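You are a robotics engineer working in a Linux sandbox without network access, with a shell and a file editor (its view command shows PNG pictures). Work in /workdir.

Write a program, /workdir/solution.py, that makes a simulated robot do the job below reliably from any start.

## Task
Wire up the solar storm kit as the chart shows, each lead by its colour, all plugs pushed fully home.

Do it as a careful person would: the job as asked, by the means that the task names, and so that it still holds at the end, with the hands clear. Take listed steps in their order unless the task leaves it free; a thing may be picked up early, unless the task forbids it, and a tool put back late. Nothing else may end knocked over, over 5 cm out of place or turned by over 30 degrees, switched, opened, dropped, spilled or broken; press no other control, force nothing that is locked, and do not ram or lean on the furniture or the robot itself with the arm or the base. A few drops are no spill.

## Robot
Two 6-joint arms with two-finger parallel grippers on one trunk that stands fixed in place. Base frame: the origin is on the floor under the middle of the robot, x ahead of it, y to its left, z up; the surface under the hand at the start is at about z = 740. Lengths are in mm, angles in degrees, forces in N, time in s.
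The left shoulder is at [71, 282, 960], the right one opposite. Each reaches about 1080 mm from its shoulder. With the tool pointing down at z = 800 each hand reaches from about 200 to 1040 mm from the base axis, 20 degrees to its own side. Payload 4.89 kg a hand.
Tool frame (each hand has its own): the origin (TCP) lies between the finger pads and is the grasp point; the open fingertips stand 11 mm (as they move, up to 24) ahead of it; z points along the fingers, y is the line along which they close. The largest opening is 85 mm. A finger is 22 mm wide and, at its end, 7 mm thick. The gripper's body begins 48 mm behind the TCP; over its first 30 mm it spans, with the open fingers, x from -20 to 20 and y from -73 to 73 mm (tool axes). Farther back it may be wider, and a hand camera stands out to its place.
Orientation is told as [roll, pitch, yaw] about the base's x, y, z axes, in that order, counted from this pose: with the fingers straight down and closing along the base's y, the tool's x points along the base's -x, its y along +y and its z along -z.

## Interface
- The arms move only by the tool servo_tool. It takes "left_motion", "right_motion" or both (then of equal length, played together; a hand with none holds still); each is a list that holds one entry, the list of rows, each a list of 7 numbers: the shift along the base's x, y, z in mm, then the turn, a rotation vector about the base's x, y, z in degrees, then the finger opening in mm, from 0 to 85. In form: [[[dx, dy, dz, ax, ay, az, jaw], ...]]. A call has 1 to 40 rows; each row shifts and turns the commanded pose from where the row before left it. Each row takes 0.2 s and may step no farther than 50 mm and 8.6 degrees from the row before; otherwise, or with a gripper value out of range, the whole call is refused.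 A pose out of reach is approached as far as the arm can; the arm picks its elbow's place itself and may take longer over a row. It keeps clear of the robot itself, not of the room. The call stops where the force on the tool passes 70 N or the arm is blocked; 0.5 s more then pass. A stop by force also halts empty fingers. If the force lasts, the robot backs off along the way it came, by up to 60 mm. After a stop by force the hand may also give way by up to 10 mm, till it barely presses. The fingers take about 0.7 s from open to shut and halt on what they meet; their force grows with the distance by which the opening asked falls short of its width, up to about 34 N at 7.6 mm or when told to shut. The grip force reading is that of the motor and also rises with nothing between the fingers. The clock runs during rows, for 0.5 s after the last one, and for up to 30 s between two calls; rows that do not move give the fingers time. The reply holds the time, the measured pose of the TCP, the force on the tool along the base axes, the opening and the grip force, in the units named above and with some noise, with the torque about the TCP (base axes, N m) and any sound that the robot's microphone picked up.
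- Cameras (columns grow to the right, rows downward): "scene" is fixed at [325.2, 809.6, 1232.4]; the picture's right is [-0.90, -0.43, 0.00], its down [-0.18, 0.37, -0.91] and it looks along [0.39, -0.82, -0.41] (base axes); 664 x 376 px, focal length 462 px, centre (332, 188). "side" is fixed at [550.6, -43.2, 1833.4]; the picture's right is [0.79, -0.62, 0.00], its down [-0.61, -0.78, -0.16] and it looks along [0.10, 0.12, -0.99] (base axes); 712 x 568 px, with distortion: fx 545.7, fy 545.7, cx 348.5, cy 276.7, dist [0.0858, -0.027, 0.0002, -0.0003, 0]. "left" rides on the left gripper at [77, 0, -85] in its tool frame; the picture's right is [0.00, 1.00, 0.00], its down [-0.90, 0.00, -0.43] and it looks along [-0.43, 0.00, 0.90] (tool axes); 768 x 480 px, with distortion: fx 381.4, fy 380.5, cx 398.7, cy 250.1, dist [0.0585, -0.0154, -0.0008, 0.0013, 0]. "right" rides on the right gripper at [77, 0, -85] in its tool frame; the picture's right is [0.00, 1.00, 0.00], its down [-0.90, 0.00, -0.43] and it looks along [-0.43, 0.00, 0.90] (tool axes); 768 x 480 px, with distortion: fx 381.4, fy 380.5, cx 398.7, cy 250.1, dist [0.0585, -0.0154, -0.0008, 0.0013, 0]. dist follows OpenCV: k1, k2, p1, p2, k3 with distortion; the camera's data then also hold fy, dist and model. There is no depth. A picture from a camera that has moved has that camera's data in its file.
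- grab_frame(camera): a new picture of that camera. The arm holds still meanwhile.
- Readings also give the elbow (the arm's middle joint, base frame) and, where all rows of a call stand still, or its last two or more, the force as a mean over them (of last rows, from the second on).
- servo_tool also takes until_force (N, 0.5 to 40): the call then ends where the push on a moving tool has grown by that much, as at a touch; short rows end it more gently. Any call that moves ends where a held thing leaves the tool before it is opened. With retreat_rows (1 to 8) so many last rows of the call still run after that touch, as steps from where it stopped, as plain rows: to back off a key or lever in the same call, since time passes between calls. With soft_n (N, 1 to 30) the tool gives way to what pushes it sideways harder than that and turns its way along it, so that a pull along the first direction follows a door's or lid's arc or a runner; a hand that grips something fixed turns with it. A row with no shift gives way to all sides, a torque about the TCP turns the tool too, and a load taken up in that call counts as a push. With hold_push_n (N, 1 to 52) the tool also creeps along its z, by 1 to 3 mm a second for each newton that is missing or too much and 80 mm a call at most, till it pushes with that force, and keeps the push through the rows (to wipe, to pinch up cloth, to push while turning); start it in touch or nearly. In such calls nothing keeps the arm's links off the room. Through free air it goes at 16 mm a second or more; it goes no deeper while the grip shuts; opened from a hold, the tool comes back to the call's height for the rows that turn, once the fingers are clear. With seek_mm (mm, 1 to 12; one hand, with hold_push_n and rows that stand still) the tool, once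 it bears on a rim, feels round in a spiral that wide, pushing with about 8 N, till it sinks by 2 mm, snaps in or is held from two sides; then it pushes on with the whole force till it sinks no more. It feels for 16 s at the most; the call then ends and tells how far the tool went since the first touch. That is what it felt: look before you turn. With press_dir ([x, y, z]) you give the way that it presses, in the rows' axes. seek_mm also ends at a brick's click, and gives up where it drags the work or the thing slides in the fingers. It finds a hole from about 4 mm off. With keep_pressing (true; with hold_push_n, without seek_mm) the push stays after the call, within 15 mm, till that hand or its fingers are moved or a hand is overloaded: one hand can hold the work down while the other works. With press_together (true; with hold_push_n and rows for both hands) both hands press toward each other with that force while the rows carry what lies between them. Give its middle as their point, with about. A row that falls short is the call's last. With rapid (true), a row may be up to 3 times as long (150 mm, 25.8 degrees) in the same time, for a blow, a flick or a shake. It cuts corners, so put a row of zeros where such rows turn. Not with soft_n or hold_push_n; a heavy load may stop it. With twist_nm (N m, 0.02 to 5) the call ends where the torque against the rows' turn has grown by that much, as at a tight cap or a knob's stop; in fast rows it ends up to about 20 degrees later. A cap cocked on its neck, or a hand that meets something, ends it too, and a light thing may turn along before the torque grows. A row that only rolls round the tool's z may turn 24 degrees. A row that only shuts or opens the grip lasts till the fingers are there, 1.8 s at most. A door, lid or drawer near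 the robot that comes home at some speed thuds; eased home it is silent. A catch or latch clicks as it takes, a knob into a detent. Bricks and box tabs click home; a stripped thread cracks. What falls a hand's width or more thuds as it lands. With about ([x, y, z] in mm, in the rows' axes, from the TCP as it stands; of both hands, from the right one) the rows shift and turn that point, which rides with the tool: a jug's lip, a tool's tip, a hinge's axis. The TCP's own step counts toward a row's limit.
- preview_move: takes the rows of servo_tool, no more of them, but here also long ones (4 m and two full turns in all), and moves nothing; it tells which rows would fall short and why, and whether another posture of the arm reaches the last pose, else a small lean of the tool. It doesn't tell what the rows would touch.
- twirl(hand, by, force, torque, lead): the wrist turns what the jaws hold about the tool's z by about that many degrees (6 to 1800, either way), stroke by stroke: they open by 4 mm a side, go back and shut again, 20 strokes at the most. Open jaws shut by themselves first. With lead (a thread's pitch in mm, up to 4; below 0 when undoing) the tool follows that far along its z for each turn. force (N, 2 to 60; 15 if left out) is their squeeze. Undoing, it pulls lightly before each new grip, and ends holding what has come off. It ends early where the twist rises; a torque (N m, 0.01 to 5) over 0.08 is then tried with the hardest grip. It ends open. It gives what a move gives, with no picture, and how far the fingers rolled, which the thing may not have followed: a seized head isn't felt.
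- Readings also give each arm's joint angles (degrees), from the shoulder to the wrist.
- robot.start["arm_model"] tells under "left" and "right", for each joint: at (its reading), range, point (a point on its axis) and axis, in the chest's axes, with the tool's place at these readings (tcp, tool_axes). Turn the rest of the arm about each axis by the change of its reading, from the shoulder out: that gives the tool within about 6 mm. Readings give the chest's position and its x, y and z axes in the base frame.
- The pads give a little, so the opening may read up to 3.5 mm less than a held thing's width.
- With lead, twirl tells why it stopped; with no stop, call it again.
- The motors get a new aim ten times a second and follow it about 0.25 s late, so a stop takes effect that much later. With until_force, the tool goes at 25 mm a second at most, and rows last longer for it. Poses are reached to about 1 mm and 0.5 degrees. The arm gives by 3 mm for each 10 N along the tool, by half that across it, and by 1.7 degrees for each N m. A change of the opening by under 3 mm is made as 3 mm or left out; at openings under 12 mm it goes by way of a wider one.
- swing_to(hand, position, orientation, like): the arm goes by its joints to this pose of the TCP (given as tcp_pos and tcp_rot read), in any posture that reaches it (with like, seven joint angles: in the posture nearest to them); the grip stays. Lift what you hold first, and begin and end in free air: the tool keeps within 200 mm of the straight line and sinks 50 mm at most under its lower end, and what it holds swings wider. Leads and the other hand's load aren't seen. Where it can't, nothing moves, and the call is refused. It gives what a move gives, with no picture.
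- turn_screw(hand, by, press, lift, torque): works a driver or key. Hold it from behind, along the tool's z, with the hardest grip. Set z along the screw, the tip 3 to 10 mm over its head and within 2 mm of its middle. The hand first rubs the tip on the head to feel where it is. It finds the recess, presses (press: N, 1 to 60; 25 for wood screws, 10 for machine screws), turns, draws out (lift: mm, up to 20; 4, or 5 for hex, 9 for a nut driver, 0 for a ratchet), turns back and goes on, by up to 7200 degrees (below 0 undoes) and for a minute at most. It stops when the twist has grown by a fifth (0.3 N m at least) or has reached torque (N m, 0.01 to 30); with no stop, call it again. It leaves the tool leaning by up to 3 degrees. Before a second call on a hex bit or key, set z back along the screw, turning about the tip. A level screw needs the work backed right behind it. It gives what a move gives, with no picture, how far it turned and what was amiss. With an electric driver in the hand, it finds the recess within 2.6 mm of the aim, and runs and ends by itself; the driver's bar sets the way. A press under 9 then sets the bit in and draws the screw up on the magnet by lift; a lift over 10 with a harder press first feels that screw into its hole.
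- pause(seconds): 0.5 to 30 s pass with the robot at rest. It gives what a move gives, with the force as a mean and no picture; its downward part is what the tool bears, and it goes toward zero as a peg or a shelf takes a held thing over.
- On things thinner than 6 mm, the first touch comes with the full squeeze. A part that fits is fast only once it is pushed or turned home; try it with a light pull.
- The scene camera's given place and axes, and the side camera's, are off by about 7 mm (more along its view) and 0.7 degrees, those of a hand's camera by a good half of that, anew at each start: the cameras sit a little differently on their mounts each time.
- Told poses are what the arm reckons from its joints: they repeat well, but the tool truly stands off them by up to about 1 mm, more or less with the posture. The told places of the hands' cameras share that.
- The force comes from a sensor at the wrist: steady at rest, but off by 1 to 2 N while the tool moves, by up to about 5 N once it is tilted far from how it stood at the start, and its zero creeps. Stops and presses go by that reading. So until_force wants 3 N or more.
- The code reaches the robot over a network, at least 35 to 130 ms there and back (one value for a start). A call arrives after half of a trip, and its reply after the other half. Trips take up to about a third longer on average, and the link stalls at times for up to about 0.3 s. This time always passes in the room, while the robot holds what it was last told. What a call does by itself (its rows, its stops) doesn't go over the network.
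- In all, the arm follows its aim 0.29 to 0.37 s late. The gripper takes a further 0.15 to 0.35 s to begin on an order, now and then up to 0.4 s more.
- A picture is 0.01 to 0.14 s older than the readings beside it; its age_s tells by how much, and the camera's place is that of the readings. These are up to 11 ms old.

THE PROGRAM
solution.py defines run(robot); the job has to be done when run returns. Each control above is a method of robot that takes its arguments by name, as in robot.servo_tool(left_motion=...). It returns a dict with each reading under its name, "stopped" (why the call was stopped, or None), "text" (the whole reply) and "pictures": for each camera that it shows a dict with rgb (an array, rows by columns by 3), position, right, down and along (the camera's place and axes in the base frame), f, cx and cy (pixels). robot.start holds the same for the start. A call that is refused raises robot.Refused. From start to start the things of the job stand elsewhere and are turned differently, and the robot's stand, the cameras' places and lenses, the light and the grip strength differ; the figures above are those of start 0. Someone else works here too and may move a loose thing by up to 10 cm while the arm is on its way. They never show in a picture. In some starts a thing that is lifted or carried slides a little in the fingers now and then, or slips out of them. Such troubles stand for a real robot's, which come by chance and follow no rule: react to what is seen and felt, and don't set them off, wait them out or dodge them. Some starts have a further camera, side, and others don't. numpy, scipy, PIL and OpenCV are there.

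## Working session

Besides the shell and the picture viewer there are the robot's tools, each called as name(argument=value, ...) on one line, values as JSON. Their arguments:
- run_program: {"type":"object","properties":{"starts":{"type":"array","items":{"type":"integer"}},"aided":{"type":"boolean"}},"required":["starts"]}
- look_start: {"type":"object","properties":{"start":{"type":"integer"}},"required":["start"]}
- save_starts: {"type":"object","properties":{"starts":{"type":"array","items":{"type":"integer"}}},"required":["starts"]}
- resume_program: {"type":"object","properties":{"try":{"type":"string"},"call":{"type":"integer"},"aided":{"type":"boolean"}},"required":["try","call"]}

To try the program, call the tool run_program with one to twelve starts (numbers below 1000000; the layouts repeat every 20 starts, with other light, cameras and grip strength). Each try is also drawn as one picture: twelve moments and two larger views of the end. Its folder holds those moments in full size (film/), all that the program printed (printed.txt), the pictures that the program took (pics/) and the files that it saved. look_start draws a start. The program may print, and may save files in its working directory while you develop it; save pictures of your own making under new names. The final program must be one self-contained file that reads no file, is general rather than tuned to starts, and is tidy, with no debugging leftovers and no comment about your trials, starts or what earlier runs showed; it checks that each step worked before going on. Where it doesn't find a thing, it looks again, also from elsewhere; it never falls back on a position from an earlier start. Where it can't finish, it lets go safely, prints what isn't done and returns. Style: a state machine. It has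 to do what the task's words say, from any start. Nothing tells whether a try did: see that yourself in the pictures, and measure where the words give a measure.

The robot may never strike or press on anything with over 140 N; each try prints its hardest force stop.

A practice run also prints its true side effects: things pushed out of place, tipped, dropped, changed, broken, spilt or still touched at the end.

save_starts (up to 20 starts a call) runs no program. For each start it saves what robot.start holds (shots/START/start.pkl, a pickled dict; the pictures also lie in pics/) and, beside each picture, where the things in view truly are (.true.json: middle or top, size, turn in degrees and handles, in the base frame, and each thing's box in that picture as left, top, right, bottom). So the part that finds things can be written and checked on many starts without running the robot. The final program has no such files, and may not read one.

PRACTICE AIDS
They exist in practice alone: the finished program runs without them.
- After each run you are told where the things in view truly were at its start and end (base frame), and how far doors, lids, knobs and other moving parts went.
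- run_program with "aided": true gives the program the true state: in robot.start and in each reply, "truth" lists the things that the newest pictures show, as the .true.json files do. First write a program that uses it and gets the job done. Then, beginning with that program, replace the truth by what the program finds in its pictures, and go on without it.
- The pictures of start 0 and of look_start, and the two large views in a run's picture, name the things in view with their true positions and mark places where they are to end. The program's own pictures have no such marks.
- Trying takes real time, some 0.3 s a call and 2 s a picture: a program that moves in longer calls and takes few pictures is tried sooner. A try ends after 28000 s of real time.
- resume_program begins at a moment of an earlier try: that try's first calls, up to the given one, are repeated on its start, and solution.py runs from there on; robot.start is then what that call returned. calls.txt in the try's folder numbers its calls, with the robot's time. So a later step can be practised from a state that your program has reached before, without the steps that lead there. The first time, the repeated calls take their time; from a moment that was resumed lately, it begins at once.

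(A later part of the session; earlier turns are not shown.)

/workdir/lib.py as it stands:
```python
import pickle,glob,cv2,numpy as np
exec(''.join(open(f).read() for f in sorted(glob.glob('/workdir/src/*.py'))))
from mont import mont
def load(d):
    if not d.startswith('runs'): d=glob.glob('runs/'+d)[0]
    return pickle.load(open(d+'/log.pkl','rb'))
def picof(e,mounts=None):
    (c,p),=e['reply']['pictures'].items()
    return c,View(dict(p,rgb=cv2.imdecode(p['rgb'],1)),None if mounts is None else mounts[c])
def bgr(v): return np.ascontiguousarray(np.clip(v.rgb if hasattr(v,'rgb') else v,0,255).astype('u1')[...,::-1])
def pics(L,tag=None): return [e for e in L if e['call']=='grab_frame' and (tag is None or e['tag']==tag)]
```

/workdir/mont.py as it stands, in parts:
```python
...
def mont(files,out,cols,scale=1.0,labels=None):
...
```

```bash
cd /workdir && ls && ls runs && wc -l src/*.py exp2.py dbg.py lib.py && cat src/10_head.py src/20_view.py src/50_arm.py
```

```text
base.py
cam.py
col0.py
dbg.py
exp1.py
exp2.py
lib.py
mont.py
pics
runs
shots
solution.py
src
start0
t1.py
t2.py
v
002_start0
003_start0
004_start1
004_start13
004_start15
004_start16
004_start4
004_start7
005_start0
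006_start24
006_start27
006_start35
006_start36
006_start45
006_start51
006_start62
006_start79
007_start0
007_start15
007_start16
007_start4
008_start0
008_start15
008_start16
008_start4
   46 src/10_head.py
   53 src/20_view.py
   99 src/30_row.py
   53 src/50_arm.py
   71 exp2.py
   28 dbg.py
   11 lib.py
  361 total
"""Wires up the solar storm kit as its chart shows.

The hand cameras find the row of devices, measure the ten sockets and read the
chart. Then, plug by plug: find it, take it by its sides, carry it to its socket,
push it till it snaps, let go and look whether it sits against the device.
Lengths are in mm, angles in degrees, forces in N; places are in the base frame.
"""
import itertools

import cv2
import numpy as np
from scipy import ndimage
from scipy.optimize import least_squares
from scipy.spatial import cKDTree
from scipy.spatial.transform import Rotation

COLOURS = ("red", "yellow", "white", "green", "blue")
TABLE_Z = 740.0
UP = np.array([0.0, 0.0, 1.0])
FINGERS_DOWN = np.diag([-1.0, 1.0, -1.0])

# The kit: its sockets from left to right, and about how far left of CELL each lies.
SOCKETS = ("PANEL", "BATTERY", "SUN", "CELL", "LOAD", "FEED", "ONE", "TWO", "LAMP", "RADIO")
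SOCKET_SPACING = np.array([310.0, 175.0, 48.0, 0.0, -48.0, -149.0, -195.0, -241.0, -350.0, -475.0])
SOCKET_HEIGHT = 45.0


def unit(v):
    return np.asarray(v, float) / np.linalg.norm(v)


def turn(roll=0.0, pitch=0.0, yaw=0.0):
    return Rotation.from_euler("xyz", [roll, pitch, yaw], degrees=True).as_matrix()


def tool_axes(roll=0.0, pitch=0.0, yaw=0.0):
    return turn(roll, pitch, yaw) @ FINGERS_DOWN


def wrap(angle):
    return (angle + 180.0) % 360.0 - 180.0


def heading(v):
    return np.degrees(np.arctan2(v[1], v[0]))


# ---------------------------------------------------------------- cameras

class View:
    """One picture with its camera's place. `mount` corrects how the camera sits on the hand."""

    def __init__(self, picture, mount=None):
        self.rgb = np.ascontiguousarray(picture["rgb"][..., :3], np.float32)
        self.told_pos = np.array(picture["position"], float)
        u, _, vt = np.linalg.svd(np.array([picture[k] for k in ("right", "down", "along")], float))
        self.told_axes = u @ vt
        self.focal = np.array([picture["f"], picture.get("fy", picture["f"])], float)
        self.centre = np.array([picture["cx"], picture["cy"]], float)
        self.dist = np.array(picture.get("dist", np.zeros(5)), float)
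        self.set_mount(np.zeros(6) if mount is None else mount)

    def set_mount(self, mount):
        self.pos = self.told_pos + mount[:3] @ self.told_axes
        self.axes = Rotation.from_rotvec(mount[3:], degrees=True).as_matrix() @ self.told_axes

    def project(self, points):
        """Pixels of points; those far outside the view get a place well off the picture."""
        q = (np.asarray(points, float) - self.pos) @ self.axes.T
        depth = np.maximum(q[..., 2], 1e-3)
        x, y = np.clip(q[..., 0] / depth, -1.5, 1.5), np.clip(q[..., 1] / depth, -1.0, 1.0)
        k1, k2, p1, p2, k3 = self.dist
        r2 = x * x + y * y
        radial = 1 + r2 * (k1 + r2 * (k2 + r2 * k3))
        bent = np.stack([x * radial + 2 * p1 * x * y + p2 * (r2 + 2 * x * x),
                         y * radial + 2 * p2 * x * y + p1 * (r2 + 2 * y * y)], -1)
        return bent * self.focal + self.centre

    def rays(self, pixels):
        matrix = np.array([[self.focal[0], 0, self.centre[0]], [0, self.focal[1], self.centre[1]], [0, 0, 1]])
        flat = cv2.undistortPoints(np.asarray(pixels, float).reshape(-1, 1, 2), matrix, self.dist)[:, 0]
        rays = np.c_[flat, np.ones(len(flat))] @ self.axes
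        return rays / np.linalg.norm(rays, axis=1, keepdims=True)

    def on_plane(self, pixels, point, normal):
        rays = self.rays(pixels)
        return self.pos + rays * (np.dot(point - self.pos, normal) / (rays @ normal))[:, None]

    def sample(self, image, points, outside=0.0):
        """Values of a picture-sized image where a 2-D grid of points falls."""
        uv = self.project(points).astype(np.float32)
        return cv2.remap(image, uv[..., 0], uv[..., 1], cv2.INTER_LINEAR, borderValue=(outside,) * 4)


def grid(origin, down, across, rows, columns):
    """Points origin + r * down + c * across for all r in rows and c in columns."""
    return (np.asarray(origin, float) + np.multiply.outer(rows, np.asarray(down, float))[:, None]
            + np.multiply.outer(columns, np.asarray(across, float))[None])


# ---------------------------------------------------------------- arms

class Arm:
    """One arm with its hand camera. `pos`, `axes` and `jaw` are what it was last told."""

    def __init__(self, robot, side):
        self.robot, self.side = robot, side
        self.sign = 1.0 if side == "left" else -1.0
        self.reply = robot.start
        self.pos, self.axes = self.measured()
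        self.jaw = 85.0
        self.mount = np.zeros(6)

    def read(self, name):
        return np.array(self.reply[f"{self.side}_{name}"], float)

    def measured(self):
        return self.read("tcp_pos"), tool_axes(*self.read("tcp_rot"))

    def force(self):
        return self.read("mean force" if f"{self.side}_mean force" in self.reply else "contact_force")

    def heard(self, sound):
        return any(line.startswith("heard") and sound in line for line in self.reply["text"].splitlines())

    def servo(self, rows, **options):
        """Plays the rows; True if they ran to their end."""
        for first in range(0, len(rows), 40):
            self.reply = self.robot.servo_tool(**{f"{self.side}_motion": [rows[first:first + 40]]}, **options)
            if self.reply["stopped"]:
                self.pos, self.axes = self.measured()
                return False
        return True

    def travel(self, poses, jaw=None, step=40.0, rest=0, **options):
        """Goes in straight lines through the poses (place, axes); True if nothing stopped it."""
        self.jaw = self.jaw if jaw is None else float(jaw)
        rows = []
        for pos, axes in poses:
            shift = np.asarray(pos, float) - self.pos
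            spin = Rotation.from_matrix(axes @ self.axes.T).as_rotvec(degrees=True)
            count = int(max(1, np.ceil(np.linalg.norm(shift) / step), np.ceil(np.linalg.norm(spin) / 8.0)))
            rows += [[*(shift / count).tolist(), *(spin / count).tolist(), self.jaw]] * count
            self.pos, self.axes = np.array(pos, float), axes
        return self.servo(rows + [[0.0] * 6 + [self.jaw]] * rest, **options)

    def move(self, pos, axes=None, **options):
        return self.travel([(pos, self.axes if axes is None else axes)], **options)

    def look(self):
        return View(self.robot.grab_frame(camera=self.side)["pictures"][self.side], self.mount)
```

```bash
cd /workdir && cat src/30_row.py exp2.py dbg.py lib.py mont.py
```

```text
# ---------------------------------------------------------------- the devices

def find_controller(view):
    """The middle of the blue controller's front edge on the table, or None."""
    xs, ys = np.arange(450.0, 1150.0, 2.0), np.arange(-500.0, 700.0, 2.0)
    red, green, blue = np.moveaxis(view.sample(view.rgb, grid(TABLE_Z * UP, [1, 0, 0], [0, 1, 0], xs, ys)) + 8, -1, 0)
    mask = ((blue > 1.3 * red) & (blue > 1.1 * green) & (green > 1.15 * red)).astype(np.uint8)
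    mask = cv2.morphologyEx(mask, cv2.MORPH_CLOSE, np.ones((17, 1), np.uint8))
    mask = cv2.morphologyEx(mask, cv2.MORPH_OPEN, np.ones((9, 21), np.uint8))
    labels, _ = ndimage.label(mask)
    for index, (rows, _) in sorted(enumerate(ndimage.find_objects(labels), 1), key=lambda b: b[1][0].start):
        front = np.flatnonzero((labels[rows.start:rows.start + 4] == index).any(0))
        if 125 < 2 * len(front) < 185 and 2 * (rows.stop - rows.start) > 50:
            return np.array([xs[rows.start], ys[front].mean(), TABLE_Z])
    return None


def spot_socket(view, guess, reach):
    """The pixel of the socket within `reach` (sideways, upward) of the guess, or None.

    A socket is a dark hole in a lighter ring, on a plain face.
    """
    step, margin = 0.25, 32
    ys, zs = (np.arange(-int(r / step) - margin, int(r / step) + margin + 1) * step for r in reach)
    points = grid(guess, UP, [0, 1, 0], zs, ys)
    brightness = view.sample(view.rgb, points, -1e6).mean(-1)
    shade = np.log(np.maximum(brightness, 0) + 10.0)
    dz, dy = np.mgrid[-margin:margin + 1, -margin:margin + 1] * step
    radius, bearing = np.hypot(dy, dz), np.arctan2(dz, dy)

    def mean_over(weights):
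        return cv2.filter2D(shade, -1, (weights / weights.sum()).astype(np.float32))

    def sectors(middle, width):
        ring = np.exp(-0.5 * ((radius - middle) / width) ** 2)
        return np.array([mean_over(ring * (np.cos(bearing - k * np.pi / 4) > 0.9)) for k in range(8)])

    hole, ring = mean_over(np.clip((2.2 - radius) / step, 0, 1)), sectors(3.2, 0.3)
    score = np.maximum(ring, sectors(4.2, 0.3)).min(0) - hole - 2 * sectors(6.0, 0.7).std(0)
    score[ndimage.minimum_filter(brightness, 2 * margin + 1, mode="constant", cval=-1) < 0] = 0
    if score.max() < 0.12:
        return None
    row, column = np.unravel_index(score.argmax(), score.shape)
    window = np.s_[row - 7:row + 8, column - 7:column + 8]
    near = (ring.mean(0) - hole)[window]
    weights = np.clip(near - 0.85 * near.max(), 0, None)
    return view.project(np.tensordot(weights / weights.sum(), points[window], 2))


def sight_sockets(views, guess, reach):
    """All sightings (side, view, socket's index, pixel) in the views, given as (side, view)."""
    sightings = []
    for (side, view), (k, place) in itertools.product(views, enumerate(guess)):
        toward = place - view.pos
        if np.linalg.norm(toward) < 340 and unit(toward)[0] > 0.55:
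            pixel = spot_socket(view, place, reach)
            if pixel is not None:
                sightings.append((side, view, k, pixel))
    return sightings


def calibrate(sightings, guess):
    """Fits the sockets and both cameras' mounts to sightings (side, view, socket's index, pixel).

    Returns the sockets, the mounts by side and each sighting's miss in pixels.
    """
    def unpack(x):
        return x[:30].reshape(10, 3), {"left": x[30:36], "right": x[36:42]}

    def misses(x):
        sockets, mounts = unpack(x)
        for view, side in {view: side for side, view, _, _ in sightings}.items():
            view.set_mount(mounts[side])
        return np.array([view.project(sockets[k]) - pixel for _, view, k, pixel in sightings])

    def residuals(x):
        sockets, mounts = unpack(x)
        shift = (sockets - guess).mean(0)
        return np.concatenate([misses(x).ravel() / 0.4, ((sockets - guess - shift) / [0.6, 2.0, 0.4]).ravel(),
                               *(m / [2.5, 2.5, 6, 0.35, 0.35, 0.35] for m in mounts.values())])

    x = np.r_[guess.ravel(), np.zeros(12)]
    for loss in ("soft_l1", "cauchy"):
        x = least_squares(residuals, x, loss=loss, f_scale=2.5, max_nfev=30).x
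    return *unpack(x), np.linalg.norm(misses(x), axis=1)


def measure_sockets(views, guess):
    """The sockets' places, the cameras' mounts, and how often each socket was sighted."""
    sockets, mounts, counts = guess, None, np.zeros(10, int)
    for reach in ((20, 13), (6, 3)):
        sightings = sight_sockets(views, sockets, reach)
        if len(sightings) < 8:
            break
        sockets, mounts, miss = calibrate(sightings, guess)
        counts = np.bincount([k for (_, _, k, _), m in zip(sightings, miss) if m < 2.0], minlength=10)
    return sockets, mounts, counts

CAM=np.array([77,0,-85.])
def run(robot):
    out=open('notes.txt','w')
    def note(*a): print(*a,file=out,flush=True)
    np.set_printoptions(suppress=True,linewidth=200,precision=1)
    A={s:Arm(robot,s) for s in('left','right')}
    a=A['left']; a.move([560,200,1050],tool_axes(0,-20),rest=1)
    c=find_controller(a.look())
    def park(a): a.move([c[0]-260,c[1]-80+a.sign*480,1000],tool_axes(0,0),step=50)
    def campose(cam,R): return np.array(cam)-R@CAM,R
    park(A['right'])
    V=[]
    for s,vs in dict(left=[(330,190,120,0,-38,-18),(190,175,160,0,-22,20),(110,200,95,0,-48,-15),(-20,190,130,10,-35,10)],right=[(-490,190,120,0,-38,18),(-350,175,160,0,-22,-20),(-260,200,95,0,-48,15),(-110,190,130,-10,-35,-8)]).items():
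        a=A[s]; _TAG[0]='sock'
        for y,back,h,ro,pi,ya in vs:
            p,R=campose(c+[-back,y,h],tool_axes(ro,pi,ya))
            a.travel([([p[0]-40,p[1],940],R)]*int(a.pos[2]>980)+[(p,R)],rest=1); V.append((s,a.look()))
        _TAG[0]='top'
        a.travel([(a.pos+[-40,0,80],a.axes),campose(c+[-190,-80+a.sign*200,390],tool_axes(0,15))],rest=1); a.look()
        park(a)
    so,m,n=measure_sockets(V,c+np.c_[np.zeros(10),SOCKET_SPACING,np.full(10,SOCKET_HEIGHT)])
    _pickle.dump((so,m),open('cal.pkl','wb')); note(n,so[3],m)
    for s in A: A[s].mount=m[s]
    def truth(col):
        return sorted([(np.array(t['centre']),wrap(t['yaw']+90),t['tilt']) for t in robot.truth if t['name']==col+' plug'],key=lambda t:-t[0][1])
    pairs=dict(blue=(7,9),green=(4,5),white=(6,8),yellow=(0,2),red=(1,3))
    T=-18
    def do(a,col,k,pl):
        P,yaw,tilt=pl
        note(col,SOCKETS[k],'from',P-so[3]*[1,1,0],yaw,tilt)
        if abs(yaw)>110: note('SKIP'); return
        f=turn(0,0,yaw)[:,0]; R=tool_axes(0,T,yaw)
        g=np.array([P[0],P[1],max(P[2],746.5)+21.7])-f*(3+21.7*np.tan(np.radians(-T)))
        _TAG[0]='nadir '+col
        cam=np.array([min(P[0]-25,so[3,0]-125),P[1],TABLE_Z+215]); p,Rn=campose(cam,tool_axes(0,8,0))
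        a.travel([([a.pos[0],a.pos[1],max(a.pos[2],870)],a.axes),(p,Rn)],jaw=28,rest=1); a.look()
        _TAG[0]='lat '+col
        a.move(g+[0,0,70]-20*f+70*np.cross(UP,f)*np.sign(-yaw+0.1),R,rest=1); a.look()
        _TAG[0]='hover '+col
        a.move(g+[0,0,45],R,rest=1); a.look()
        ok=a.move(g,step=5,until_force=5); 
        _TAG[0]='low '+col
        if not ok: note('  blocked at',a.pos-g); a.look()
        a.move(a.pos,jaw=0); note('  grip',a.read('opening'),a.read('grip_force'),a.read('contact_force'))
        off=np.array([3+21.7*np.tan(np.radians(-T)),0,-21.7])
        R=tool_axes(0,T,0); seat=so[k]-[14,0,0]-off
        _TAG[0]='held '+col
        a.travel([(a.pos+[0,0,65],a.axes),(seat+[-80,0,30],R),(seat+[-75,0,0],R)],step=30,rest=1); a.look()
        note('  held',a.read('opening'),a.read('contact_force'),[t for t in truth(col) if abs(t[0][2]-785)<12 and t[0][0]<so[k,0]-50],a.measured()[0]+off)
        _TAG[0]='push '+col
        a.move(seat+[-13,0,0],step=25)
        a.move(seat+[8,0,0],step=1,until_force=24); note('  push',a.measured()[0]-seat,a.read('contact_force'),a.heard('snap'),bool(a.reply['stopped']))
        if not a.heard('snap'):
            a.servo([[0]*7]*5,hold_push_n=26,seek_mm=4,press_dir=[1,0,0]);  note('  seek',a.measured()[0]-seat,a.read('contact_force'),a.heard('snap'),a.reply['stopped'])
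        a.move(a.pos,jaw=26)
        _TAG[0]='seated '+col
        a.move(a.pos+[-16,0,50],step=25,rest=1); a.look()
        note('  now',[(t[0]-so[k],t[1],t[2]) for t in truth(col)])
    for col in ('blue','green','white','yellow','red'):
        a=A['left' if col in('yellow','red') else 'right']
        if col=='yellow': A['right'].move(A['right'].pos+[-50,0,80]); park(A['right'])
        P=truth(col); ks=pairs[col]
        # first end: the one that leaves the other plug on its own side and nearest
        gap=[so[ks[0],1]-P[1][0][1],P[0][0][1]-so[ks[1],1]]
        first=int(np.argmin([abs(g-200) for g in gap])); note('gap',np.array(gap),first)
        do(a,col,ks[first],P[first])
        P=sorted(truth(col),key=lambda t:-np.linalg.norm(t[0]-so[ks[first]]))
        do(a,col,ks[1-first],P[0])
        _TAG[0]='top '+col
        a.travel([(a.pos+[-40,0,80],a.axes),campose([c[0]-190,so[list(ks),1].mean(),1130],tool_axes(0,15))],rest=1); a.look()
    note('end',robot.truth and a.reply['clock'])


# ---- development wrapper (not part of the final program)
import pickle as _pickle, time as _time, traceback as _tb
_LOG = []
class _Spy:
    def __init__(s, robot):
        s._r = robot; s.start = robot.start; s.Refused = robot.Refused; s.truth = robot.start.get("truth"); s._keep("start", {}, robot.start)
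    def _keep(s, name, k, r):
        e = {a: b for a, b in r.items() if a not in ("pictures", "arm_model")} if isinstance(r, dict) else {"text": r}
        if isinstance(r, dict):
            e["pictures"] = {c: dict(p, rgb=cv2.imencode(".png", np.asarray(p["rgb"], np.uint8))[1]) for c, p in r.get("pictures", {}).items()}
            if r.get("pictures") and "truth" in r: s.truth = r["truth"]
        _LOG.append(dict(call=name, args=k, reply=e, tag=_TAG[0]))
    def __getattr__(s, name):
        f = getattr(s._r, name)
        def g(**k):
            r = f(**k); s._keep(name, k, r); return r
        return g
_TAG = [""]
_run = run
def run(robot):
    t = _time.time(); c = _time.process_time()
    try: _run(_Spy(robot))
    except Exception: print(_tb.format_exc()[-900:])
    finally:
        _pickle.dump(_LOG, open("log.pkl", "wb"))
        open("time.txt", "w").write("real %.0f cpu %.0f\n" % (_time.time() - t, _time.process_time() - c))
import pickle,glob,cv2,numpy as np
exec(''.join(open(f).read() for f in sorted(glob.glob('/workdir/src/*.py'))))
from mont import mont
def load(d):
    if not d.startswith('runs'): d=glob.glob('runs/'+d)[0]
    return pickle.load(open(d+'/log.pkl','rb'))
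def picof(e,mounts=None):
    (c,p),=e['reply']['pictures'].items()
    return c,View(dict(p,rgb=cv2.imdecode(p['rgb'],1)),None if mounts is None else mounts[c])
def bgr(v): return np.ascontiguousarray(np.clip(v.rgb if hasattr(v,'rgb') else v,0,255).astype('u1')[...,::-1])
def pics(L,tag=None): return [e for e in L if e['call']=='grab_frame' and (tag is None or e['tag']==tag)]
import sys,cv2,numpy as np,os
def mont(files,out,cols,scale=1.0,labels=None):
    ims=[]
    for i,f in enumerate(files):
        im=cv2.imread(f) if isinstance(f,str) else f
        if im is None: continue
        if scale!=1: im=cv2.resize(im,None,fx=scale,fy=scale,interpolation=cv2.INTER_AREA if scale<1 else cv2.INTER_CUBIC)
        im=im.copy()
        cv2.putText(im,str(labels[i]) if labels else (f[-28:] if isinstance(f,str) else str(i)),(3,14),0,0.5,(255,255,0),1)
        ims.append(im)
    h=max(i.shape[0] for i in ims); w=max(i.shape[1] for i in ims)
    rows=(len(ims)+cols-1)//cols
    M=np.zeros((rows*h,cols*w,3),np.uint8)
    for k,im in enumerate(ims):
        M[k//cols*h:k//cols*h+im.shape[0],k%cols*w:k%cols*w+im.shape[1]]=im
    cv2.imwrite(out,M)
if __name__=='__main__':
    mont(sys.argv[4:],sys.argv[1],int(sys.argv[2]),float(sys.argv[3]))
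```

```bash
cd /workdir && cat > show.py <<'E'
from lib import *
import sys
L=load(sys.argv[1]); pre=sys.argv[2].split(',')
P=[e for e in pics(L) if any(e['tag'].startswith(p) for p in pre)]
mont([bgr(picof(e)[1]) for e in P],'v/a.png',int(sys.argv[3]),float(sys.argv[4]),[e['tag'] for e in P])
E
cat runs/008_start0/notes.txt; python show.py 008_start0 top 3 0.7
```

```text
[2 4 2 3 4 3 2 3 4 2] [808.1 110.  785.2] {'left': array([ 0.8, -0.1, -1.7, -0.3, -0.1,  0.1]), 'right': array([-0.9, -0.4,  3. , -0.1, -0.1, -0.4])}
gap [228.  105.2] 0
blue TWO from [ -47.1 -370.   746. ] -17.0 90
  grip 12.9 33.9 [-0.6 -0.3  0. ]
  held 12.9 [-0.6 -0.2  0.1] [(array([ 720., -132.,  785.]), 0.0, 90)] [ 719.4 -131.5  784.6]
  push [ 1.6  0.3 -0.4] [-20.    0.7   1.9] True False
  now [(array([-12.5,  -0. ,   0.1]), 0.0, 89), (array([ -76.5, -225. ,  -38.9]), -39.0, 90)]
blue RADIO from [ -76.1 -466.   746. ] -39.0 90
  grip 12.9 33.9 [-1.1 -0.4 -0.2]
  held 12.9 [-0.4 -0.6  0. ] [(array([ 719., -367.,  785.]), 0.0, 90)] [ 719.8 -366.5  784.9]
  push [2.6 0.5 0.4] [-21.5   2.5   3.5] True False
  now [(array([-12.6, 234.2,   0.1]), 0.0, 90), (array([-12.6,   0.2,   0.1]), 0.0, 90)]
gap [248.1 -45.1] 0
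green LOAD from [-100.1 -194.   746. ] -9.0 90
  grip 12.9 34.1 [-0.2 -0.4 -0.2]
  held 12.9 [-0.6 -0.5 -0.2] [(array([719.,  60., 785.]), 0.0, 90)] [720.5  60.8 784.8]
  push [3.1 0.4 0.2] [-18.4   0.4   1.2] True False
  now [(array([-12.3,  -0.1,  -0.1]), 0.0, 89), (array([-112.3, -241.1,  -39.1]), -54.0, 90)]
green FEED from [-112.1 -289.   746. ] -54.0 90
  grip 13.1 33.5 [-0.6 -0.2 -0.3]
  held 12.9 [  5.3 -15.3  -2. ] [] [733.8 -77.6 804.9]
  push [ -5.9 -22.3  -1.3] [ -4.7 -20.8   1.4] False True
  seek [ -5.9 -31.1   0.2] [-8.  -7.5 -1.4] False None
  now [(array([-12.7, 100.9,   0. ]), 0.0, 90), (array([-25.7, -43.1, -36. ]), -16.0, 78)]
gap [-86. 342.] 1
white LAMP from [-118.1 -109.   746. ] -14.0 90
  grip 13.6 33.3 [-0.2  0.   0.3]
  held 13.6 [ 0.2 -0.1  0.3] [(array([ 717., -245.,  786.]), -1.0, 90)] [ 722.2 -246.5  788.8]
  push [-2.9 -5.9  3.9] [-3.2 -0.5 -0.4] False True
  seek [ 6.3 -2.6  6.5] [-2.2  0.5  0. ] False stopped in row 5 (right hand): it sank and bears again, or is held from two sides; the commanded pose is now the measured one
  now [(array([-149.5,  321. ,  -35.9]), 81.0, 85), (array([-16.5,   0. ,   0.1]), -1.0, 90)]
white ONE from [-149.1  -29.   749. ] 81.0 85
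  grip 12.9 33.9 [0.2 0.8 0.8]
  held 13.1 [0.1 0.3 0.3] [(array([719., -85., 784.]), 0.0, 83)] [720.7 -84.7 784.3]
  push [-5.8  0.6 -0.2] [-2.6 -0.5  0.9] False True
  seek [1.8 0.4 6.6] [-2.9  0.5  0.6] False stopped in row 5 (right hand): it sank and bears again, or is held from two sides; the commanded pose is now the measured one
  now [(array([-18.6,  -0. ,   1. ]), 0.0, 87), (array([ -16.6, -155. ,    0. ]), -1.0, 91)]
gap [367.2   5.3] 0
yellow PANEL from [-99.1  53.  746. ] -15.0 90
  grip 12.9 33.1 [-0.7  0.4 -1.4]
  held 12.9 [-0.3  1.  -1.1] [(array([720., 419., 785.]), 0.0, 90)] [719.1 419.1 785.4]
  push [1.6 1.  0.1] [-21.1   4.3   2.1] True False
  now [(array([-12.3,   0.8,  -0.3]), 0.0, 89), (array([-120.3, -320.2,  -39.3]), -80.0, 90)]
yellow SUN from [-120.1  -11.   746. ] -80.0 90
  grip 12.9 33.4 [0.4 0.4 0.2]
  held 13.1 [-1.4  0.6 -0.9] [(array([718., 156., 785.]), 0.0, 90)] [719.2 157.1 785.4]
  push [3.6 0.7 0.1] [-17.1   5.7   1.1] True False
  now [(array([-12.1, 262.3,  -0.3]), 0.0, 90), (array([-12.1,   0.3,  -0.3]), 0.0, 90)]
gap [-93.2 274. ] 1
red CELL from [-239.1  268.   746. ] 83.0 90
  grip 12.9 33.3 [-0.5  0.  -0.8]
  held 13.1 [-0.4 -0.3 -0.7] [(array([721., 108., 785.]), 1.0, 90)] [720.2 108.6 784.7]
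  push [ 1.4  0.  -0.3] [-5.   2.9 -0.3] True True
  now [(array([-175.1,  242. ,  -38.2]), 27.0, 89), (array([-12.1,   0. ,  -0.2]), 0.0, 90)]
red BATTERY from [-175.1  242.   747. ] 27.0 89
  blocked at [ 1.  -1.1  7. ]
  grip 0.0 27.8 [-0.6  0.3 -1.8]
  held 0.0 [-1.5  1.1 -1.4] [] [718.5 284.2 785.8]
  push [ 7.1 -0.3  0.5] [-1.5  0.4 -0.9] False False
  seek [7.6 1.4 3. ] [-7.  -4.6 -1.4] False None
  now [(array([-166.2,   58.2,  -38.3]), 25.0, 88), (array([ -12.2, -174.8,   -0.3]), 0.0, 90)]
end 332.3
```

View /workdir/v/a.png

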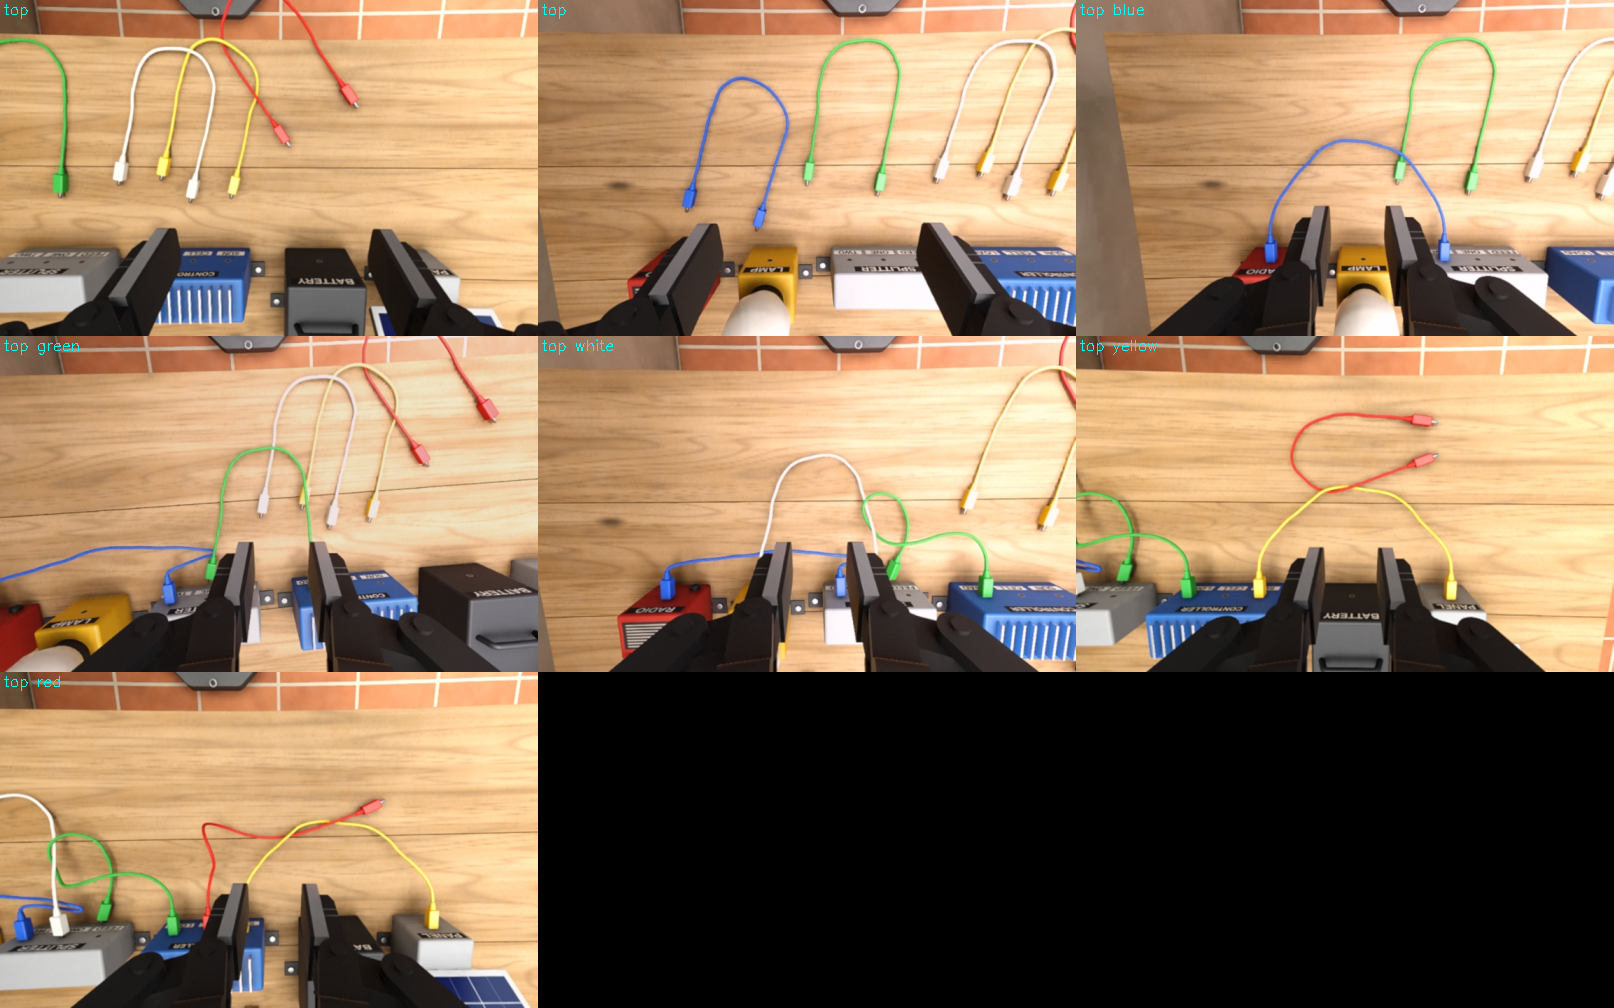

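```bash
cd /workdir && cat runs/008_start15/notes.txt | cut -c1-170; python show.py 008_start15 top 3 0.7; cp v/a.png v/b.png;  cat runs/008_start16/notes.txt | cut -c1-170; python show.py 008_start16 top 3 0.7
```

```text
[2 4 2 3 4 3 2 3 4 2] [859.3  59.1 784.3] {'left': array([ 0.3,  2.1,  1.4, -0.1, -0. ,  0.1]), 'right': array([ 0.3, -2. , -0. , -0.1, -0.7, -0.3])}
gap [165.5 152.3] 0
blue TWO from [-134.3 -322.1  746. ] -38.0 90
  grip 13.2 34.8 [-0.9 -0.2  0.7]
  held 12.7 [-0.3  0.1 -0.2] [(array([ 770., -182.,  784.]), 0.0, 92)] [ 770.3 -181.9  784. ]
  push [0.6 0.3 0.1] [-4.2  2.3  0.8] True True
  now [(array([-13.7,   0.5,  -0.3]), 0.0, 92), (array([-188.7, -166.5,  -38.3]), -61.0, 90)]
blue RADIO from [-188.3 -407.1  746. ] -61.0 90
  grip 12.7 35.3 [-0.6 -0.8  0.5]
  held 13.2 [ 0.1  0.5 -0.6] [(array([ 770., -416.,  784.]), 0.0, 93)] [ 771.1 -415.7  783.9]
  push [1.7 0.3 0.3] [-22.7   1.8   3.4] True False
  now [(array([-13.7, 234.3,  -0.2]), 0.0, 92), (array([-13.7,   0.3,  -0.2]), 0.0, 92)]
gap [203.   -5.4] 0
green LOAD from [ -80.3 -154.1  746. ] -1.0 90
  grip 12.7 35.2 [0.  0.5 0.6]
  held 12.7 [1.1 0.5 0.2] [(array([770.,  11., 784.]), 0.0, 90)] [771.7  10.5 783.7]
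  push [2.7 0.9 0.6] [-22.1  -1.4   3.7] True False
  now [(array([-13.4,   1. ,   0.6]), 0.0, 89), (array([ -85.4, -200. ,  -38.4]), -35.0, 90)]
green FEED from [ -85.3 -248.1  746. ] -35.0 90
  grip 13.2 34.8 [-0.5  0.7  0.4]
  held 2.8 [  1.8 -13.5  -0.5] [] [772.7 -94.4 784.2]
  push [ 3.5 -3.3 -0.5] [-21.9 -10.    1.6] False False
  seek [  3.8 -14.1  -0.9] [-4.2  0.8  1.3] False None
  now [(array([-13.3, 101.6,   0.6]), 0.0, 89), (array([-74.3, -81.4, -38.4]), -36.0, 90)]
gap [-195.5  454.4] 1
white LAMP from [-41.3   0.9 746. ] -6.0 90
  blocked at [ -2.  -14.8   8.9]
  grip 0.0 27.9 [0.2 1.3 3.6]
  held 0.0 [-0.3  0.4  0.3] [] [ 770.6 -291.4  784.3]
  push [ 6.5 -0.5  0.4] [-5.1  1.   0.2] False False
  seek [ 6.7 -2.6 -0.8] [-7.4  1.5  3.6] False None
  now [(array([-31.5, 454.4, -38.3]), -6.0, 90), (array([-42.5, 344.4, -38.3]), -6.0, 90)]
white ONE from [-31.3 104.9 746. ] -6.0 90
  grip 0.0 28.2 [-0.7  1.   0.6]
  held 0.0 [-0.6  0.3 -0.4] [] [ 775.1 -211.4  784.2]
  push [ 10.5 -76.    0.2] [-7.1 -0.6  1.4] False False
  seek [ 56.5 -85.8   5.6] [-0.5  0.   2.2] False stopped in row 5 (right hand): it sank and bears again, or is held from two sides; the commanded pose is now the measure
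  now [(array([-31.5, 299.5, -38.3]), -6.0, 90), (array([-42.5, 189.5, -38.3]), -6.0, 90)]
gap [384. -21.] 0
yellow PANEL from [-161.3   26.9  747. ] 13.0 89
  grip 13.2 35.2 [-0.2  0.6  1.1]
  held 12.7 [-0.5  1.   0.2] [(array([771., 369., 783.]), 0.0, 94)] [768.7 369.  783.8]
  push [-2.8  0.7  0.4] [1.3 1.3 0.2] False True
  seek [2.1 0.7 4.3] [-1.6  0.8  2.3] True stopped in row 5 (left hand): it sank and bears again, or is held from two sides; the commanded pose is now the measured one
  now [(array([-13. ,   1. ,   1.7]), 1.0, 86), (array([-138. , -302. ,  -37.3]), -63.0, 89)]
yellow SUN from [-138.3    7.9  747. ] -63.0 89
  grip 13.2 34.9 [0.7 0.8 1.2]
  held 13.2 [-0.4  1.3  0.4] [(array([773., 107., 784.]), -1.0, 90)] [770.2 107.4 784. ]
  push [-1.6  1.2  0.3] [-4.4  3.2  0.9] True True
  now [(array([-13.3, 263. ,   1.6]), 1.0, 87), (array([-13.3,   1. ,   0.6]), 0.0, 90)]
gap [ 37.2 235.9] 1
red CELL from [-166.3  137.9  746. ] 4.0 90
  grip 12.7 34.4 [-0.3  0.5  0.6]
  held 13.2 [-0.6  1.1  0. ] [(array([771.,  58., 785.]), 0.0, 90)] [771.4  58.  784.1]
  push [ 1.1  0.5 -0. ] [-3.7  3.1  1.3] True True
  now [(array([-151.3,  230.9,  -38.3]), 60.0, 90), (array([-13.3,   0.9,   0.7]), 1.0, 90)]
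red BATTERY from [-151.3  230.9  746. ] 60.0 90
  grip 13.6 35.2 [ 0.3 -0.1  4.1]
  held 13.6 [-0.4  1.1  0.1] [(array([771., 233., 784.]), 1.0, 90)] [770.7 232.8 784.9]
  push [0.4 0.1 1.3] [-4.8  3.3  2.7] True True
  now [(array([-13.2,   0.8,   0.7]), 1.0, 90), (array([ -13.2, -174.2,    0.7]), 0.0, 90)]
end 349.1
[2 4 2 3 4 3 2 3 4 2] [810.3 160.4 784.9] {'left': array([ 1.8,  5.4,  5.5, -0.1, -0.2,  0. ]), 'right': array([-3.8, -2.7,  1.5, -0.1, -0.1,  0. ])}
gap [219.4 117.8] 0
blue TWO from [ -51.3 -357.4  746. ] 5.0 90
  grip 12.7 35.7 [0.2 0.1 0. ]
  held 12.7 [-0.2  0.3 -0.6] [(array([722., -81., 785.]), 0.0, 90)] [721.  -81.6 785. ]
  push [-1.6 -0.4 -0.3] [-4.1  1.2 -1.3] True True
  now [(array([-14.7,  -0.4,  -0. ]), 0.0, 90), (array([ -40.7, -214.4,  -39. ]), -28.0, 90)]
blue RADIO from [ -40.3 -455.4  746. ] -28.0 90
  grip 12.7 36.2 [ 0.3  0.4 -0.2]
  held 12.7 [0.1 0.2 0. ] [(array([ 722., -315.,  785.]), 0.0, 90)] [ 722.7 -315.3  785.6]
  push [ 0.4 -0.1  0.9] [-3.7  2.6 -1. ] True True
  now [(array([-15. , 233.8,  -0.1]), 0.0, 90), (array([-15. ,  -0.2,  -0.1]), 0.0, 90)]
gap [192.6   1.6] 0
green LOAD from [-152.3 -147.4  746. ] 26.0 90
  grip 12.7 35.4 [0.6 0.  0.5]
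  held 13.3 [-0.1  0.  -0.4] [(array([721., 112., 785.]), 0.0, 90)] [722.2 111.4 785. ]
  push [ 0.7 -0.6 -0. ] [-2.8  1.3 -0.3] True True
  now [(array([-14.5,  -0.6,   0.1]), 0.0, 90), (array([-100.5, -187.6,  -38.9]), -36.0, 90)]
green FEED from [-100.3 -235.4  746. ] -36.0 90
  grip 12.7 35.3 [ 0.1 -0.1 -0.9]
  held 13.3 [ 0.  -0.2  0. ] [(array([721.,  11., 785.]), 0.0, 90)] [722.   11.1 784.6]
  push [ 0.3 -0.3  0.1] [-1.7 -0.5 -1. ] True True
  now [(array([-14.5, 100.6,  -0. ]), 0.0, 90), (array([-14.5,  -0.4,  -0. ]), 0.0, 90)]
gap [-107.8  360.7] 1
white LAMP from [  1.7 -87.4 751. ] 75.0 66
  blocked at [ 35.7 -21.7  65.7]
  grip 10.4 35.8 [42.8 -2.5  0.8]
  held 0.0 [-0.7 -0.6  1. ] [] [862.5  39.8 824.6]
  push [ 4.5 58.8 26.5] [-0.1  0.6  1. ] False True
  seek [84.9 62.  28.2] [-0.1 -0.2  0.5] False None
  now [(array([-26.8, 360.7, -38.1]), 43.0, 90), (array([  1.2, 262.7, -34.1]), 75.0, 66)]
white ONE from [-26.3  10.6 747. ] 43.0 90
  blocked at [  89.  -116.1   42.5]
  grip 0.0 28.6 [0.4 6.2 1.9]
  held 0.0 [ 0.1 -0.2 -0.3] [] [722.1 -36.  784.8]
  push [ 5.4 -0.8 -0.2] [-6.9  0.5  0.5] False False
  seek [ 5.5 -1.7  1.4] [-7.8  4.6 -1.1] False None
  now [(array([-27.1, 205.8, -37.7]), 43.0, 90), (array([  0.9, 107.8, -33.7]), 75.0, 66)]
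gap [380.7 -17.4] 0
yellow PANEL from [-126.3   30.6  746. ] 15.0 90
  grip 12.7 36.3 [-0.1 -1.2  1.8]
  held 13.3 [-0.5 -1.1  1.4] [(array([721., 471., 784.]), 0.0, 90)] [722.3 470.8 783.3]
  push [ 1.2 -0.6 -0.8] [-1.4 -0.6  3.8] True True
  now [(array([-14.2,  -0.7,   0.1]), 0.0, 90), (array([-105.2, -333.7,  -38.9]), -73.0, 90)]
yellow SUN from [-105.3  -23.4  746. ] -73.0 90
  grip 12.7 35.4 [-0.2  0.1  0. ]
  held 13.3 [-0.3 -0.7  1.5] [(array([722., 209., 784.]), 0.0, 90)] [722.3 209.  783.6]
  push [ 0.1  0.3 -0.7] [-2.7 -3.   0.2] True True
  now [(array([-14.3, 261.6,   0.1]), 1.0, 90), (array([-14.3,  -0.4,   0.1]), 0.0, 90)]
gap [-99.4 378.6] 1
red CELL from [-51.3 274.6 746. ] -2.0 90
  grip 12.7 36.0 [ 0.  -0.4  1.4]
  held 12.7 [-0.2 -0.6  1.1] [(array([721., 161., 785.]), 0.0, 90)] [722.2 161.2 784.1]
  push [ 0.9 -0.   0.1] [-3.6 -2.7  3.3] True True
  now [(array([-34.3, 197.6, -38.9]), 20.0, 90), (array([-14.3,  -0.4,   0.1]), 0.0, 90)]
red BATTERY from [-34.3 197.6 746. ] 20.0 90
  grip 13.3 35.9 [-0.1 -0.6  1.6]
  held 13.3 [-0.6 -0.6  1.4] [(array([720., 336., 785.]), 0.0, 90)] [721.6 336.1 784.1]
  push [ 1.5 -0.2  0. ] [-23.   -0.9   7.1] True False
  now [(array([-14.4,  -0.6,   0.2]), 0.0, 89), (array([ -14.4, -175.6,    0.2]), 0.0, 90)]
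end 302.4
```

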